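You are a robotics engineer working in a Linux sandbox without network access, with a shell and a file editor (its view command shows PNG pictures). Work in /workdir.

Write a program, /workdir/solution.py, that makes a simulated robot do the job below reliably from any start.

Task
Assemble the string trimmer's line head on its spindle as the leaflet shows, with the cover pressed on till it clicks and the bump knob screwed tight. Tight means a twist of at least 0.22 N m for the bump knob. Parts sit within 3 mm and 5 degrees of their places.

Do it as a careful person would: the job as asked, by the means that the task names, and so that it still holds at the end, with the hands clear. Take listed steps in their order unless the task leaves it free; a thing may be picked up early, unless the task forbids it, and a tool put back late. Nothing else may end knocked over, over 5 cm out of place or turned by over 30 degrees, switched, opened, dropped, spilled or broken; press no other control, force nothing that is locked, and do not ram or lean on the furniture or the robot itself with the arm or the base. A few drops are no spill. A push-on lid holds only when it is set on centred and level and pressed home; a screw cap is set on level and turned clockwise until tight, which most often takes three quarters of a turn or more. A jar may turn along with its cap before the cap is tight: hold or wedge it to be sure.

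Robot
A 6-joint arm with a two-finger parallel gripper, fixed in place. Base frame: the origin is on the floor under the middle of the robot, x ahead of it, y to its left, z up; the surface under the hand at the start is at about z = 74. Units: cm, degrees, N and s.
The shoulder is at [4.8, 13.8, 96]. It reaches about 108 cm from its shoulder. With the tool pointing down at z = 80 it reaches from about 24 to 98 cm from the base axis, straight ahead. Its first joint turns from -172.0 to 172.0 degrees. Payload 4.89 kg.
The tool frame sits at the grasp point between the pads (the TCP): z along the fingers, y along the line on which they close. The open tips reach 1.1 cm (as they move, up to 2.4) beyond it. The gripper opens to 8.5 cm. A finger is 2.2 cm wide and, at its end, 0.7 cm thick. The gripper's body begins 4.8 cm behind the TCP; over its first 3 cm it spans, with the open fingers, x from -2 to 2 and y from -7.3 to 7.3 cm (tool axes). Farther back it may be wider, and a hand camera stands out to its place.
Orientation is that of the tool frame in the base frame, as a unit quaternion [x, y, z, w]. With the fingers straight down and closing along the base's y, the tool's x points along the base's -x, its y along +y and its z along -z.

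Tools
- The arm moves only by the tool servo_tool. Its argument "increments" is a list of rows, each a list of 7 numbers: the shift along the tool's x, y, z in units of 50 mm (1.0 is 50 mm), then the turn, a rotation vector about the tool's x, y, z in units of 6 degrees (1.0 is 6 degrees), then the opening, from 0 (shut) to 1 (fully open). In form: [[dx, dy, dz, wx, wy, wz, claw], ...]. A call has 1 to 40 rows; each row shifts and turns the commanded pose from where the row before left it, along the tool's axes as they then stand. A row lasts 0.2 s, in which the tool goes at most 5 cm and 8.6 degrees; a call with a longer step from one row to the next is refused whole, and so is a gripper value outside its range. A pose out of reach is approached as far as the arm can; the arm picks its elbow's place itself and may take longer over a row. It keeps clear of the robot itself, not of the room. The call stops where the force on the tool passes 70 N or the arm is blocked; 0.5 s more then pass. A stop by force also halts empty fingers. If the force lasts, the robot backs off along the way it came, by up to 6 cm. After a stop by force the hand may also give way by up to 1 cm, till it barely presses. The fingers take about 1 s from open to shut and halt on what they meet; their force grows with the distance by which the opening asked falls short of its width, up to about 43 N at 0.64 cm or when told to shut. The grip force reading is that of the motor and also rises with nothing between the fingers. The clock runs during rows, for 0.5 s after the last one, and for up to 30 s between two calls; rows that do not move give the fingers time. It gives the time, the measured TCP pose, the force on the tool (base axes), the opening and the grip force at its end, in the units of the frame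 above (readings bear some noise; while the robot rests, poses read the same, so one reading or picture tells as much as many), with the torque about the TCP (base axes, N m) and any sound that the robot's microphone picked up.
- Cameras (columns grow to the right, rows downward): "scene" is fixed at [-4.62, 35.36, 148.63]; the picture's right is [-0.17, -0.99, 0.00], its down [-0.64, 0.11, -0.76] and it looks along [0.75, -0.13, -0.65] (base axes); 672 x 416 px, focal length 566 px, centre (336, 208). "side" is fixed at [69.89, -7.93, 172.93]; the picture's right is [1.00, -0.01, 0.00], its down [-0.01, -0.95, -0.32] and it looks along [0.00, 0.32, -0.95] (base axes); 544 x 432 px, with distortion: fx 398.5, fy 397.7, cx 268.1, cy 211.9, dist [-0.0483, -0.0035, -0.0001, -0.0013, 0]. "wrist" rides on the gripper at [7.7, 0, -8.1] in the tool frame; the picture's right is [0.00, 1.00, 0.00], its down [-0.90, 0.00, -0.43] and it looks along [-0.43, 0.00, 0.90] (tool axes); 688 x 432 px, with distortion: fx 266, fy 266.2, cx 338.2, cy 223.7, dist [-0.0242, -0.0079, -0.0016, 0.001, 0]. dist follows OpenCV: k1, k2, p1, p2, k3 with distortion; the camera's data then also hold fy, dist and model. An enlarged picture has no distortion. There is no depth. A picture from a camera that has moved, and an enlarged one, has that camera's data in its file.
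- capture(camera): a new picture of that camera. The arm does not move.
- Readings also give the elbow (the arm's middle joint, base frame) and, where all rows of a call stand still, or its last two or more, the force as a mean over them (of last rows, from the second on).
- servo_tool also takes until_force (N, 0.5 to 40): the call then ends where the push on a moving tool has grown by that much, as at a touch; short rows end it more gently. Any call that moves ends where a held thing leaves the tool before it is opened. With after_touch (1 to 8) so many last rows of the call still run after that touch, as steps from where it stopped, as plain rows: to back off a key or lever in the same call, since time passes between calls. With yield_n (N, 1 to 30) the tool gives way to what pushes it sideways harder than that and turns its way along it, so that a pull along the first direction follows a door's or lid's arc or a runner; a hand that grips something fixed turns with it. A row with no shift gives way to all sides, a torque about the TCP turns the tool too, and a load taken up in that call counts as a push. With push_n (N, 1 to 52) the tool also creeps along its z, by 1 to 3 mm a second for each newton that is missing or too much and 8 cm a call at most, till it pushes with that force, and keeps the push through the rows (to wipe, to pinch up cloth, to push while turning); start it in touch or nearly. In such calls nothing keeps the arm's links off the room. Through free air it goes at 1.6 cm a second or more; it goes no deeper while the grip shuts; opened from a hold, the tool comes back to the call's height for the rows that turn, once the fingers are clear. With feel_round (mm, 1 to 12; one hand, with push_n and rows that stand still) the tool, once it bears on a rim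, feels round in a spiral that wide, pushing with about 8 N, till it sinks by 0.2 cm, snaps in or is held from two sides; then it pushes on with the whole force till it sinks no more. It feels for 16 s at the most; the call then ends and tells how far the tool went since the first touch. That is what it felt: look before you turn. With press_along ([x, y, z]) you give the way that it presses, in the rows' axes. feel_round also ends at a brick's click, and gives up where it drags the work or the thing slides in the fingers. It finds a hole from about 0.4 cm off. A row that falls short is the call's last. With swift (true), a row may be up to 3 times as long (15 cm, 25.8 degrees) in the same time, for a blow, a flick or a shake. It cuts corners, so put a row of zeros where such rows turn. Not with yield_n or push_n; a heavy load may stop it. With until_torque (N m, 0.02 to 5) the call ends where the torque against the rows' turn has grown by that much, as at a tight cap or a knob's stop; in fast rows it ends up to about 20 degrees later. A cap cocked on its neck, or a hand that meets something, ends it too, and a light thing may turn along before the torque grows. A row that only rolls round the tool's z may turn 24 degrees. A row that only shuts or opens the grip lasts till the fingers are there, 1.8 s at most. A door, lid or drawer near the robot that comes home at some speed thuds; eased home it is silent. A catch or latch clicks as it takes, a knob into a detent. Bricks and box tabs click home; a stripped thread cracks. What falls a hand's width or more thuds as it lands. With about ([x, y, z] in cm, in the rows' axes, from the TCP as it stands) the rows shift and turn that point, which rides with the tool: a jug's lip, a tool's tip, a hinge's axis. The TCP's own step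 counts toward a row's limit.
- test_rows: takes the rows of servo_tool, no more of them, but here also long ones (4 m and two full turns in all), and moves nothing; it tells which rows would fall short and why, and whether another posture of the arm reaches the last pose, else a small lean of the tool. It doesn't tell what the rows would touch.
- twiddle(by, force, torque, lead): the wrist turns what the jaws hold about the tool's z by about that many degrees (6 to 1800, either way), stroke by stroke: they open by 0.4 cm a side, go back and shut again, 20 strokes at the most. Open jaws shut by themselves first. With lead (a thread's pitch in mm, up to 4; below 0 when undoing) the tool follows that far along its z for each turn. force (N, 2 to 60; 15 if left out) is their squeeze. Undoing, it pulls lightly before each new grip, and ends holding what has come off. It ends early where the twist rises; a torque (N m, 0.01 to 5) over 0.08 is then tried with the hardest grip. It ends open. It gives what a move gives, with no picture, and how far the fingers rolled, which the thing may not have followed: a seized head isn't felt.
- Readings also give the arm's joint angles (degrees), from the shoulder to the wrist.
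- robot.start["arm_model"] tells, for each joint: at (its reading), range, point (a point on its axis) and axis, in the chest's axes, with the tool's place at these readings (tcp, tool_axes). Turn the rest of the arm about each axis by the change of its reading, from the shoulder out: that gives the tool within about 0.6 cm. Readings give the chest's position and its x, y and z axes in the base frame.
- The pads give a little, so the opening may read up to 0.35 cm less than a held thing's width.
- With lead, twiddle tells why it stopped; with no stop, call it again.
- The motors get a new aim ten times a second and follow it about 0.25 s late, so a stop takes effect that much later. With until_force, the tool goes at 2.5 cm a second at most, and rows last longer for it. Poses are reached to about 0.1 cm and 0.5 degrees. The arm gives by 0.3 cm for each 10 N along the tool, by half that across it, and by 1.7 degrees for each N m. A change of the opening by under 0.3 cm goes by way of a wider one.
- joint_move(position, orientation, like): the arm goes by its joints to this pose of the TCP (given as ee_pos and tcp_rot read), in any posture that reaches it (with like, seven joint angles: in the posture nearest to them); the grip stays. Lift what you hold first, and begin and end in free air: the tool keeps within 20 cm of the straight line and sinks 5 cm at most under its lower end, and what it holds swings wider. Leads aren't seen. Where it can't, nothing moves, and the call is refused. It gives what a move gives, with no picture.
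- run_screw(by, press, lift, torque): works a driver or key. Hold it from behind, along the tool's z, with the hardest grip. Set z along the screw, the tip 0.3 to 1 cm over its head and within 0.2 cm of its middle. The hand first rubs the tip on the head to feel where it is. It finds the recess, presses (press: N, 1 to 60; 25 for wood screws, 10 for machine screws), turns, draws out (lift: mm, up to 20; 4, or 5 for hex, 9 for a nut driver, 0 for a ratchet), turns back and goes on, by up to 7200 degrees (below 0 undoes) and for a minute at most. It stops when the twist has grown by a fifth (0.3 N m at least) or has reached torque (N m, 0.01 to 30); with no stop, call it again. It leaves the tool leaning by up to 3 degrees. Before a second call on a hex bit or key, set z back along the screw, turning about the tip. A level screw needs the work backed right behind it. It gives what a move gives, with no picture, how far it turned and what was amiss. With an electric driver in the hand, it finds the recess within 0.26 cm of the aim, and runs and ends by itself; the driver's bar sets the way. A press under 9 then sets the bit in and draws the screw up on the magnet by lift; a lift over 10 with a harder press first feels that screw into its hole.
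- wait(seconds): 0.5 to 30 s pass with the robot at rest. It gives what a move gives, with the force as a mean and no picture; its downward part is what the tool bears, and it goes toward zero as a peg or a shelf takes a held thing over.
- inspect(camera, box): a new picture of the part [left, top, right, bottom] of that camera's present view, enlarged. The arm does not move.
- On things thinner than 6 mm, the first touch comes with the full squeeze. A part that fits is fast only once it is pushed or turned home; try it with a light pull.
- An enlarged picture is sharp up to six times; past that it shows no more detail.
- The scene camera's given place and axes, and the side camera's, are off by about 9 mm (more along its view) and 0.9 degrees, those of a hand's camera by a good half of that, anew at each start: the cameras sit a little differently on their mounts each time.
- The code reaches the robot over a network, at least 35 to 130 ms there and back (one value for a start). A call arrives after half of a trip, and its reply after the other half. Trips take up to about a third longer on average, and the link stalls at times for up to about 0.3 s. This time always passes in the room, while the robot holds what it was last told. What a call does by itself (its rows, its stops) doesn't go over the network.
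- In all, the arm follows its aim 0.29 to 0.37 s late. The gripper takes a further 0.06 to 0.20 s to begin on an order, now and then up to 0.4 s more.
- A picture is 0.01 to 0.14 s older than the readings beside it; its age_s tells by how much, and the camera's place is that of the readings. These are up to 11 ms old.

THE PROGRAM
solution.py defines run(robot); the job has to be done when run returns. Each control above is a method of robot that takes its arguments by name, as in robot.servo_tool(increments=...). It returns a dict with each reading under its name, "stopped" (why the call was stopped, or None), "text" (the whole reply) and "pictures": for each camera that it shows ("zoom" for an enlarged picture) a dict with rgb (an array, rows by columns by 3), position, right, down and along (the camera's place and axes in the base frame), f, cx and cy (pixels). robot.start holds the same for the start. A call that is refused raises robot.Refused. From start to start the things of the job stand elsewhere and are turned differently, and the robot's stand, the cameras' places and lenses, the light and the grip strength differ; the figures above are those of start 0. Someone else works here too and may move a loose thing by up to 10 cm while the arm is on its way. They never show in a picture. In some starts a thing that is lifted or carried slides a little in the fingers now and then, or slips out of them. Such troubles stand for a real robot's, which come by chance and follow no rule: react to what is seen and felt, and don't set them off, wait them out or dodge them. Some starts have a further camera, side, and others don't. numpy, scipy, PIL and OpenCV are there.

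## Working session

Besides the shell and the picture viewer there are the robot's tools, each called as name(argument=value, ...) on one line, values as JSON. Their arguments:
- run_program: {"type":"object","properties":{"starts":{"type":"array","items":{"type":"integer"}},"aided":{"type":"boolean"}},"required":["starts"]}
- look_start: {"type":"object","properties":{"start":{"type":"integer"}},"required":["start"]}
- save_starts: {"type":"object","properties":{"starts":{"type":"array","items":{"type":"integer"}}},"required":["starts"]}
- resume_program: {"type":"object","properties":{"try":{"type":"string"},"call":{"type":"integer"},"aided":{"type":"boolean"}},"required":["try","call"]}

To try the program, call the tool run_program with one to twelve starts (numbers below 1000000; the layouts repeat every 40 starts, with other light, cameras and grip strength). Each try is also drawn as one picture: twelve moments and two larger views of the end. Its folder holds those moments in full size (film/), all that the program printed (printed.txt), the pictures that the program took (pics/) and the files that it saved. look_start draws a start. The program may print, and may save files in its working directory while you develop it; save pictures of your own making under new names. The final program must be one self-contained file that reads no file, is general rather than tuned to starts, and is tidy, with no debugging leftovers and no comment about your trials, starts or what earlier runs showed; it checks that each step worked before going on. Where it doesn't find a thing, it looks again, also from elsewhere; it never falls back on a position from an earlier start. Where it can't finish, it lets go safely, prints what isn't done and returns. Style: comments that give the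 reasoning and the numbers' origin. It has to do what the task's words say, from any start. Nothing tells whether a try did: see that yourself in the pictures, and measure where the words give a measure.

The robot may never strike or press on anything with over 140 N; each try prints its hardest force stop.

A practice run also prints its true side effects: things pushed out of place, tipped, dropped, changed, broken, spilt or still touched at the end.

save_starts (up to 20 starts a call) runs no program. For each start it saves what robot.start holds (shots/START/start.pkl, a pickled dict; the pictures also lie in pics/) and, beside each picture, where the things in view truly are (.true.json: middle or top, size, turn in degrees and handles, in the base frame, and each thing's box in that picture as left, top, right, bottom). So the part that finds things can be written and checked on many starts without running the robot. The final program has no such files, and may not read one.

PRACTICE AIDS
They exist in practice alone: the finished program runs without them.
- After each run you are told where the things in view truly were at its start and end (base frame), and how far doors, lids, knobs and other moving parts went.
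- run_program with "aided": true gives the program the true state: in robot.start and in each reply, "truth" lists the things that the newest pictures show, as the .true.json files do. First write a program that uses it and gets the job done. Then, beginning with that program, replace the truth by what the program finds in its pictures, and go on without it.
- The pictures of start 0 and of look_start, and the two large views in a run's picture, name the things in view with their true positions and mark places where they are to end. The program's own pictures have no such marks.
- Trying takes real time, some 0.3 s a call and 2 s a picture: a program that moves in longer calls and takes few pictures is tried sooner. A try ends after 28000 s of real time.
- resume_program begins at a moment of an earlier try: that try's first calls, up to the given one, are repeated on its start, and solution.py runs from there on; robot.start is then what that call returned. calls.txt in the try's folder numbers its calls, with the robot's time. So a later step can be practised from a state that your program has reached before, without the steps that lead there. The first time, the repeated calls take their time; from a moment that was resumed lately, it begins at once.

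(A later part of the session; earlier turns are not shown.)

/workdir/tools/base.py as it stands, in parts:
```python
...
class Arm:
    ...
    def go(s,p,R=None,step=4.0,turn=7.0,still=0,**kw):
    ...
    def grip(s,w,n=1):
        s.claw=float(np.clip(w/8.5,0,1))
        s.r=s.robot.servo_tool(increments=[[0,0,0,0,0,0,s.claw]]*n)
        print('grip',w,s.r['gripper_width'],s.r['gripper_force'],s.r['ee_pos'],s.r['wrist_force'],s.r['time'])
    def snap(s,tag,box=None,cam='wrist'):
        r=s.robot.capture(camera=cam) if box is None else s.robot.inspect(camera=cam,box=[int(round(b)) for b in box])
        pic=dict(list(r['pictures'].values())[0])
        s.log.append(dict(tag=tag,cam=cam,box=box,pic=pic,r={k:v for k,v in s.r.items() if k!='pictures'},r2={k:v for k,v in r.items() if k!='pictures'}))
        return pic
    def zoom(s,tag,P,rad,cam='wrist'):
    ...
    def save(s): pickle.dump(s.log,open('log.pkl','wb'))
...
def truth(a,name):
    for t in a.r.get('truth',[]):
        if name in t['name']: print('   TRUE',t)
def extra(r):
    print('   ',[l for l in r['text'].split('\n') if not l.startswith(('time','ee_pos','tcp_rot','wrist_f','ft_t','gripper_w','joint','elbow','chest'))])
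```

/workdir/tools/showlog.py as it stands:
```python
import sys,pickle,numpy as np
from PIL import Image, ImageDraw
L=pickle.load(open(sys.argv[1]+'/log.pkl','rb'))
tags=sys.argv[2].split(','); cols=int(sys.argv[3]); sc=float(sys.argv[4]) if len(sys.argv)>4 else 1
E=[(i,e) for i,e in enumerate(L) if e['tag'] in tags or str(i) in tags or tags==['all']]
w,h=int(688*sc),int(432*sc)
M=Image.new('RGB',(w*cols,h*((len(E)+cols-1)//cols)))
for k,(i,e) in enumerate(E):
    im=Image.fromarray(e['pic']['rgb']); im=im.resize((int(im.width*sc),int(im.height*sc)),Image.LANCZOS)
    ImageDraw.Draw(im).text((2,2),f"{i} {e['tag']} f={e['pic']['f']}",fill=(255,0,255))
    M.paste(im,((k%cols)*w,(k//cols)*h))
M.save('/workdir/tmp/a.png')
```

```bash
cd /workdir && cat tools/base.py > solution.py; cat >> solution.py <<'EOF'
def run(robot):
    a=Arm(robot)
    a.go([68.59,27.59,86.5])
    for i in range(8):
        a.r=robot.twiddle(by=240,force=30,torque=0.35,lead=1.25); print(a.r['time'],a.r['ee_pos'],a.r['wrist_force'],a.r['ft_torque'],a.r['gripper_width'],a.r['joint angles'][6]); extra(a.r); truth(a,'knob')
        if a.r['stopped'] or a.r['fingers rolled']<235: break
    print(a.r.keys(), a.r['stopped'])
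    a.r=robot.servo_tool(increments=[[0,0,0,0,0,-3,0.75]]*5); a.grip(0)
    for i in range(8):
        a.r=robot.servo_tool(increments=[[0,0,0,0,0,0.15,0]]+[[0]*7]*4); print(a.r['ee_pos'],a.r['wrist_force'],a.r['ft_torque'],a.r['joint angles'][6]); extra(a.r); truth(a,'knob')
        if abs(a.r['ft_torque'][2])>0.45: break
    a.grip(6.5); a.go([68.59,27.59,95]); a.snap('x'); a.zoom('x',[68.6,27.6,83],7,'scene')
    a.save()
EOF
```

```text
(no output)
```

resume_program(try="008_start0", call=158, aided=true)

```text
start 0: the program crashed; ended at 431 s after 14 calls; force stops 0; side effects: none; picture: runs/009_start0/film.png
truly, at the start (base frame, cm): line head housing middle [49.9, 53.3, 76.1], turned -137.0 degrees; line eyelet middle [43.3, 29.8, 75.0], turned -74.0 degrees; line eyelet middle [56.4, 48.3, 75.0], turned -54.0 degrees; feed spring middle [58.6, 25.0, 74.7], turned 82.0 degrees; wound line spool middle [80.5, 3.8, 76.0], turned -39.0 degrees; spool cover middle [84.0, 23.7, 75.0], turned -58.0 degrees; bump knob middle [67.5, 11.9, 75.1], turned -142.0 degrees
truly, at the end (base frame, cm): line head housing middle [68.6, 27.6, 81.1], turned -45.0 degrees; spool cover middle [68.6, 27.6, 82.6], turned -59.0 degrees; bump knob middle [68.6, 27.6, 84.9], turned -177.0 degrees; leaflet middle [92.3, 47.5, 87.3], turned -46.0 degrees
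ot_top_z': [83.8, 86.1]}
dict_keys(['stopped', 'text', 'time', 'ee_pos', 'tcp_rot', 'wrist_force', 'mean force', 'ft_torque', 'gripper_width', 'gripper_force', 'joint angles', 'elbow', 'chest position', 'chest axes', 'fingers rolled', 'strokes', 'truth', 'pictures']) the twist at the wrist rose to the torque asked for
grip 0 4.07 42.6 [68.61, 27.56, 86.49] [-1.8, 0.2, 2.1] 419.6
[68.59, 27.57, 86.48] [4.2, -0.4, 0.0] [0.16, -0.54, 0.01] -96.8
    ['mean force: [3.57, -0.02, 0.37]', 'gripper_force: 43.2']
   TRUE {'name': 'bump knob', 'centre': [68.6, 27.6, 84.9], 'size': [4.2, 4.2, 2.3], 'yaw': -177.0, 'tilt': 0, 'foot_top_z': [83.8, 86.1]}
[68.58, 27.59, 86.47] [2.8, 1.6, 1.7] [0.02, 0.19, 0.16] -96.2
    ['mean force: [5.14, 2.49, 0.18]', 'gripper_force: 42.2']
   TRUE {'name': 'bump knob', 'centre': [68.6, 27.6, 84.9], 'size': [4.2, 4.2, 2.3], 'yaw': -177.0, 'tilt': 0, 'foot_top_z': [83.8, 86.1]}
[68.6, 27.57, 86.46] [-0.4, 3.5, 1.5] [0.06, 0.05, 0.44] -95.4
    ['mean force: [1.77, 2.37, 0.54]', 'gripper_force: 43.3']
   TRUE {'name': 'bump knob', 'centre': [68.6, 27.6, 84.9], 'size': [4.2, 4.2, 2.3], 'yaw': -177.0, 'tilt': 0, 'foot_top_z': [83.8, 86.1]}
[68.59, 27.57, 86.45] [5.0, 4.2, -0.2] [-0.05, 0.4, 0.42] -94.6
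    ['mean force: [4.81, 3.44, 0.3]', 'gripper_force: 42.8']
   TRUE {'name': 'bump knob', 'centre': [68.6, 27.6, 84.9], 'size': [4.2, 4.2, 2.3], 'yaw': -177.0, 'tilt': 0, 'foot_top_z': [83.8, 86.1]}
[68.59, 27.58, 86.45] [2.8, 3.6, 0.4] [0.15, -0.35, 0.48] -93.8
    ['mean force: [2.2, 3.39, 0.69]', 'gripper_force: 42.6']
   TRUE {'name': 'bump knob', 'centre': [68.6, 27.6, 84.9], 'size': [4.2, 4.2, 2.3], 'yaw': -177.0, 'tilt': 0, 'foot_top_z': [83.8, 86.1]}
grip 6.5 6.58 0.1 [68.57, 27.58, 86.43] [-0.4, 0.2, -0.1] 429.7
go [68.59 27.59 95.  ] err [-0.03 -0.11  0.07] [ 0.   -0.   -1.05] t 431.0 F [-0.4, 1.0, 0.8] T [0.0, -0.01, -0.02] w 6.58 None
Traceback (most recent call last):
  File "solution.py", line 77, in run
    a.grip(6.5); a.go([68.59,27.59,95]); a.snap('x'); a.zoom('x',[68.6,27.6,83],7,'scene')
                                                      ~~~~~~^^^^^^^^^^^^^^^^^^^^^^^^^^^^^^
  File "solution.py", line 42, in zoom
    c=s.robot.start['pictures'][cam]
      ~~~~~~~~~~~~~~~~~~~~~~~~~^^^^^
KeyError: 'scene'
```

```bash
cd /workdir && cut -c1-420 runs/009_start0/printed.txt | sed "s/'size': \[[^]]*\], //" | head -24;  python3 tools/showlog.py runs/009_start0 x 2 1
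```

```text
go [68.59 27.59 86.5 ] err [-0.01  0.09 -0.05] [0.1  0.05 0.  ] t 341.5 F [-0.1, -0.1, -0.5] T [-0.01, 0.0, -0.02] w 6.1 None
371.1 [68.57, 27.58, 86.5] [0.1, -0.1, 0.5] [0.0, 0.01, 0.05] 6.09 15.7
    ['mean force: [0.06, 0.33, -0.12]', 'gripper_force: 0.1', 'fingers rolled: 240.0', 'strokes: 3']
   TRUE {'name': 'bump knob', 'centre': [68.6, 27.6, 85.0], 'yaw': 165.0, 'tilt': 0, 'foot_top_z': [83.9, 86.2]}
391.0 [68.61, 27.56, 86.48] [-0.5, 0.1, -0.4] [-0.01, -0.01, 0.02] 6.09 75.9
    ['mean force: [0.38, -0.11, 0.16]', 'gripper_force: 0.1', 'fingers rolled: 240.0', 'strokes: 3']
   TRUE {'name': 'bump knob', 'centre': [68.6, 27.6, 85.0], 'yaw': -76.0, 'tilt': 0, 'foot_top_z': [83.8, 86.1]}
416.4 [68.53, 27.56, 86.5] [0.0, -0.1, -0.1] [0.01, 0.01, -0.06] 6.09 -7.6
    ['mean force: [0.0, 0.16, -0.16]', 'gripper_force: 0.0', 'fingers rolled: 82.0', 'strokes: 3', 'stopped: the twist at the wrist rose to the torque asked for']
   TRUE {'name': 'bump knob', 'centre': [68.6, 27.6, 84.9], 'yaw': -177.0, 'tilt': 0, 'foot_top_z': [83.8, 86.1]}
dict_keys(['stopped', 'text', 'time', 'ee_pos', 'tcp_rot', 'wrist_force', 'mean force', 'ft_torque', 'gripper_width', 'gripper_force', 'joint angles', 'elbow', 'chest position', 'chest axes', 'fingers rolled', 'strokes', 'truth', 'pictures']) the twist at the wrist rose to the torque asked for
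grip 0 4.07 42.6 [68.61, 27.56, 86.49] [-1.8, 0.2, 2.1] 419.6
[68.59, 27.57, 86.48] [4.2, -0.4, 0.0] [0.16, -0.54, 0.01] -96.8
    ['mean force: [3.57, -0.02, 0.37]', 'gripper_force: 43.2']
   TRUE {'name': 'bump knob', 'centre': [68.6, 27.6, 84.9], 'yaw': -177.0, 'tilt': 0, 'foot_top_z': [83.8, 86.1]}
[68.58, 27.59, 86.47] [2.8, 1.6, 1.7] [0.02, 0.19, 0.16] -96.2
    ['mean force: [5.14, 2.49, 0.18]', 'gripper_force: 42.2']
   TRUE {'name': 'bump knob', 'centre': [68.6, 27.6, 84.9], 'yaw': -177.0, 'tilt': 0, 'foot_top_z': [83.8, 86.1]}
[68.6, 27.57, 86.46] [-0.4, 3.5, 1.5] [0.06, 0.05, 0.44] -95.4
    ['mean force: [1.77, 2.37, 0.54]', 'gripper_force: 43.3']
   TRUE {'name': 'bump knob', 'centre': [68.6, 27.6, 84.9], 'yaw': -177.0, 'tilt': 0, 'foot_top_z': [83.8, 86.1]}
[68.59, 27.57, 86.45] [5.0, 4.2, -0.2] [-0.05, 0.4, 0.42] -94.6
    ['mean force: [4.81, 3.44, 0.3]', 'gripper_force: 42.8']
   TRUE {'name': 'bump knob', 'centre': [68.6, 27.6, 84.9], 'yaw': -177.0, 'tilt': 0, 'foot_top_z': [83.8, 86.1]}
Traceback (most recent call last):
  File "/workdir/tools/showlog.py", line 3, in <module>
    L=pickle.load(open(sys.argv[1]+'/log.pkl','rb'))
                  ~~~~^^^^^^^^^^^^^^^^^^^^^^^^^^^^^
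FileNotFoundError: [Errno 2] No such file or directory: 'runs/009_start0/log.pkl'
```

View /workdir/tmp/a.png

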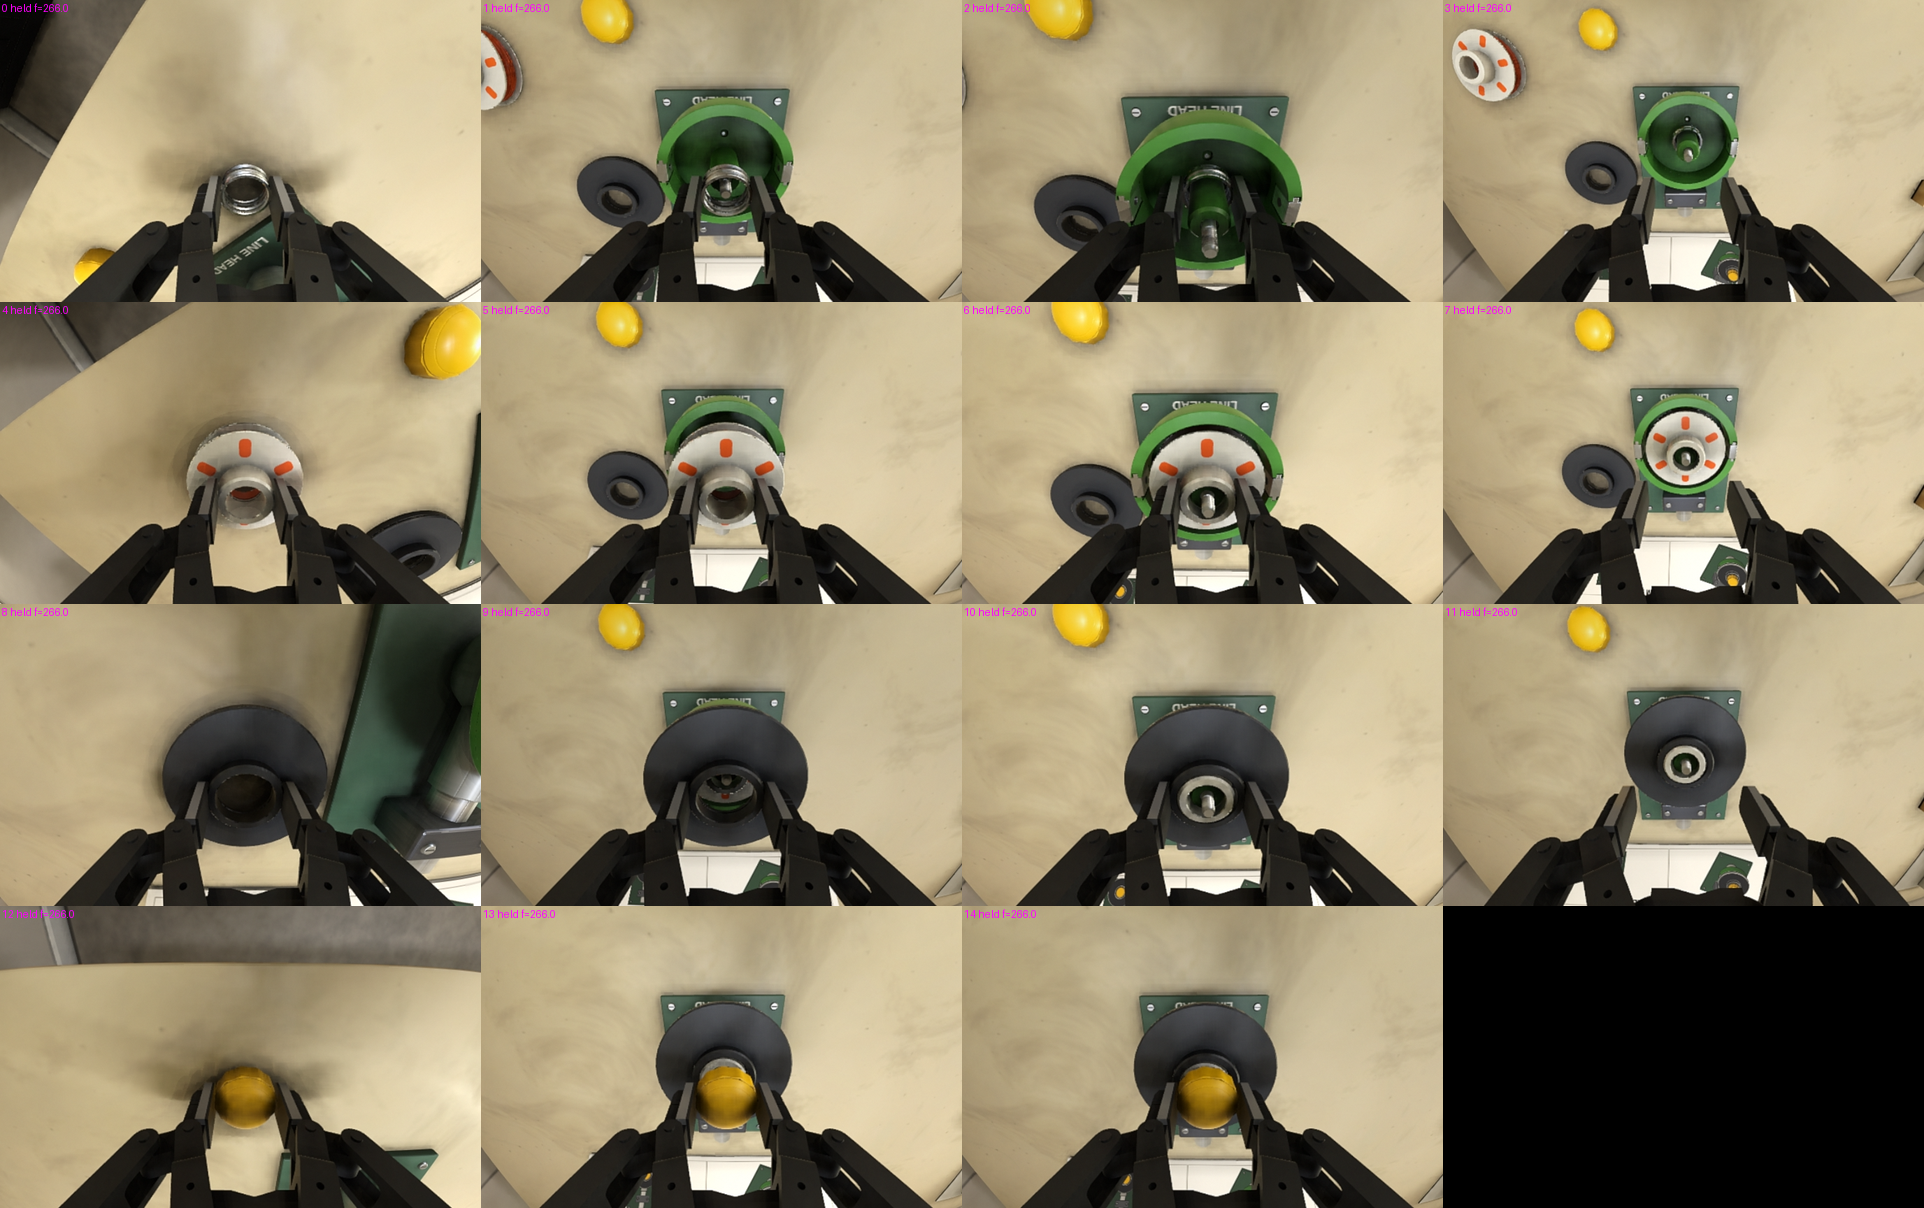

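```bash
cd /workdir && df -h . | tail -1; du -sh runs/*; ls runs/003_start0/pics | head -14 | tr '\n' ' '; cat runs/003_start0/pics/019*.json; echo; python3 - <<'EOF'
import pickle, json, glob
import numpy as np
for i in range(20):
    s=pickle.load(open(f'shots/{i}/start.pkl','rb'))
    am=s['arm_model']; P=np.array(am['point']); 
    th={}
    for f in glob.glob(f'shots/{i}/pics/*.true.json'):
        for t in json.load(open(f))['things']:
            if t['name'].split()[-1] in 'knob spring eyelet housing cover spool': th[(t['name'],tuple(t['centre']))]=t
    r=sorted((round(float(np.hypot(*(np.array(k[1][:2])-P[0,:2]))),1),k[0].split()[-1]) for k in th)
    print(i,P[0],am['range'][:2],am['range'][3:5], r[0], r[-2:], s['pictures']['scene']['position'],s['gripper_width'])
EOF
```

```text
/dev/vda        252G  1.7G   80G   2% /
18M	runs/001_start0
42M	runs/003_start0
43M	runs/004_start0
56M	runs/005_start0
22M	runs/006_start0
23M	runs/007_start0
4.1M	runs/008_start0
4.3M	runs/009_start0
000_scene.json 000_scene.png 000_side.json 000_side.png 000_wrist.json 000_wrist.png 016_wrist.json 016_wrist.png 018_wrist.json 018_wrist.png 019_zoom.json 019_zoom.png 020_zoom.json 020_zoom.png {"position": [60.77, 19.0, 111.16], "right": [-0.7077, 0.7065, -0.0005], "down": [0.638, 0.6394, 0.4291], "along": [0.3035, 0.3034, -0.9033], "f": 687.9, "cx": 349.2, "cy": 316.2, "age_s": 0.045}
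0 [6. 0. 0.] [[-170.0, 170.0], [-95.0, 112.0]] [[2.0, 164.0], [-66.0, 273.0]] (47.7, 'eyelet') [(74.6, 'spool'), (81.5, 'cover')] [ -4.62  35.36 148.63] 8.5
1 [6. 0. 0.] [[-170.0, 170.0], [-95.0, 112.0]] [[2.0, 164.0], [-66.0, 273.0]] (52.7, 'eyelet') [(86.7, 'spring'), (100.2, 'cover')] [ 12.23  48.87 162.88] 8.51
2 [6. 0. 0.] [[-170.0, 170.0], [-95.0, 112.0]] [[2.0, 164.0], [-66.0, 273.0]] (50.7, 'spool') [(69.9, 'housing'), (96.6, 'cover')] [ 62.76 -27.16 166.08] 8.54
3 [6. 0. 0.] [[-170.0, 170.0], [-95.0, 112.0]] [[2.0, 164.0], [-66.0, 273.0]] (52.0, 'spring') [(79.6, 'cover'), (90.4, 'spool')] [-35.98  29.88 136.56] 8.51
4 [6. 0. 0.] [[-170.0, 170.0], [-95.0, 112.0]] [[2.0, 164.0], [-66.0, 273.0]] (52.3, 'eyelet') [(91.7, 'spool'), (97.1, 'cover')] [-35.43  28.64 147.28] 8.53
5 [6. 0. 0.] [[-170.0, 170.0], [-95.0, 112.0]] [[2.0, 164.0], [-66.0, 273.0]] (60.0, 'eyelet') [(75.5, 'knob'), (88.3, 'cover')] [  1.25  62.8  153.49] 8.53
6 [6. 0. 0.] [[-170.0, 170.0], [-95.0, 112.0]] [[2.0, 164.0], [-66.0, 273.0]] (50.9, 'eyelet') [(78.1, 'spool'), (83.8, 'knob')] [-34.2   20.32 146.44] 8.51
7 [6. 0. 0.] [[-170.0, 170.0], [-95.0, 112.0]] [[2.0, 164.0], [-66.0, 273.0]] (59.6, 'eyelet') [(81.9, 'cover'), (81.9, 'spring')] [ 15.42  47.79 162.38] 8.52
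8 [6. 0. 0.] [[-170.0, 170.0], [-95.0, 112.0]] [[2.0, 164.0], [-66.0, 273.0]] (57.9, 'cover') [(78.1, 'spool'), (87.2, 'knob')] [  2.13  36.31 153.68] 8.53
9 [6. 0. 0.] [[-170.0, 170.0], [-95.0, 112.0]] [[2.0, 164.0], [-66.0, 273.0]] (51.1, 'eyelet') [(81.0, 'spool'), (82.6, 'knob')] [  1.27  77.67 144.99] 8.51
10 [6. 0. 0.] [[-170.0, 170.0], [-95.0, 112.0]] [[2.0, 164.0], [-66.0, 273.0]] (59.2, 'spring') [(84.6, 'eyelet'), (89.6, 'cover')] [ 87.36  20.89 143.38] 8.54
11 [6. 0. 0.] [[-170.0, 170.0], [-95.0, 112.0]] [[2.0, 164.0], [-66.0, 273.0]] (49.3, 'eyelet') [(68.7, 'spool'), (87.8, 'cover')] [ 73.3    9.82 161.72] 8.52
12 [6. 0. 0.] [[-170.0, 170.0], [-95.0, 112.0]] [[2.0, 164.0], [-66.0, 273.0]] (67.4, 'eyelet') [(90.8, 'cover'), (97.7, 'spool')] [ 11.82  52.54 173.86] 8.52
13 [6. 0. 0.] [[-170.0, 170.0], [-95.0, 112.0]] [[2.0, 164.0], [-66.0, 273.0]] (56.8, 'knob') [(83.7, 'cover'), (88.8, 'spool')] [  4.72  68.21 148.5 ] 8.52
14 [6. 0. 0.] [[-170.0, 170.0], [-95.0, 112.0]] [[2.0, 164.0], [-66.0, 273.0]] (43.3, 'spring') [(67.7, 'spool'), (86.1, 'knob')] [ 24.06  46.47 139.16] 8.54
15 [6. 0. 0.] [[-170.0, 170.0], [-95.0, 112.0]] [[2.0, 164.0], [-66.0, 273.0]] (61.1, 'spring') [(86.1, 'spool'), (89.8, 'cover')] [-23.12  82.4  156.68] 8.51
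16 [6. 0. 0.] [[-170.0, 170.0], [-95.0, 112.0]] [[2.0, 164.0], [-66.0, 273.0]] (52.8, 'eyelet') [(85.8, 'spool'), (96.7, 'cover')] [ 25.45  59.27 161.75] 8.51
17 [6. 0. 0.] [[-170.0, 170.0], [-95.0, 112.0]] [[2.0, 164.0], [-66.0, 273.0]] (58.1, 'eyelet') [(86.8, 'knob'), (87.5, 'cover')] [ 12.7   51.44 172.83] 8.52
18 [6. 0. 0.] [[-170.0, 170.0], [-95.0, 112.0]] [[2.0, 164.0], [-66.0, 273.0]] (60.9, 'eyelet') [(91.5, 'spool'), (93.8, 'knob')] [-31.52  25.03 145.73] 8.51
19 [6. 0. 0.] [[-170.0, 170.0], [-95.0, 112.0]] [[2.0, 164.0], [-66.0, 273.0]] (59.5, 'eyelet') [(77.2, 'housing'), (96.5, 'cover')] [-45.29  45.04 147.52] 8.5
```

save_starts(starts=[40,41,42,43,44,45,46,47,48,49,50,51,52,53,54,55,56,57,58,59])

```text
shots/40: start.pkl, pics/000_scene.true.json, pics/000_wrist.true.json, pics/000_side.true.json
shots/41: start.pkl, pics/000_scene.true.json, pics/000_wrist.true.json, pics/000_side.true.json
shots/42: start.pkl, pics/000_scene.true.json, pics/000_wrist.true.json, pics/000_side.true.json
shots/43: start.pkl, pics/000_scene.true.json, pics/000_wrist.true.json, pics/000_side.true.json
shots/44: start.pkl, pics/000_scene.true.json, pics/000_wrist.true.json, pics/000_side.true.json
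shots/45: start.pkl, pics/000_scene.true.json, pics/000_wrist.true.json, pics/000_side.true.json
shots/46: start.pkl, pics/000_scene.true.json, pics/000_wrist.true.json, pics/000_side.true.json
shots/47: start.pkl, pics/000_scene.true.json, pics/000_wrist.true.json, pics/000_side.true.json
shots/48: start.pkl, pics/000_scene.true.json, pics/000_wrist.true.json, pics/000_side.true.json
shots/49: start.pkl, pics/000_scene.true.json, pics/000_wrist.true.json, pics/000_side.true.json
shots/50: start.pkl, pics/000_scene.true.json, pics/000_wrist.true.json, pics/000_side.true.json
shots/51: start.pkl, pics/000_scene.true.json, pics/000_wrist.true.json, pics/000_side.true.json
shots/52: start.pkl, pics/000_scene.true.json, pics/000_wrist.true.json, pics/000_side.true.json
shots/53: start.pkl, pics/000_scene.true.json, pics/000_wrist.true.json, pics/000_side.true.json
shots/54: start.pkl, pics/000_scene.true.json, pics/000_wrist.true.json, pics/000_side.true.json
shots/55: start.pkl, pics/000_scene.true.json, pics/000_wrist.true.json, pics/000_side.true.json
shots/56: start.pkl, pics/000_scene.true.json, pics/000_wrist.true.json, pics/000_side.true.json
shots/57: start.pkl, pics/000_scene.true.json, pics/000_wrist.true.json, pics/000_side.true.json
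shots/58: start.pkl, pics/000_scene.true.json, pics/000_wrist.true.json, pics/000_side.true.json
shots/59: start.pkl, pics/000_scene.true.json, pics/000_wrist.true.json, pics/000_side.true.json
```

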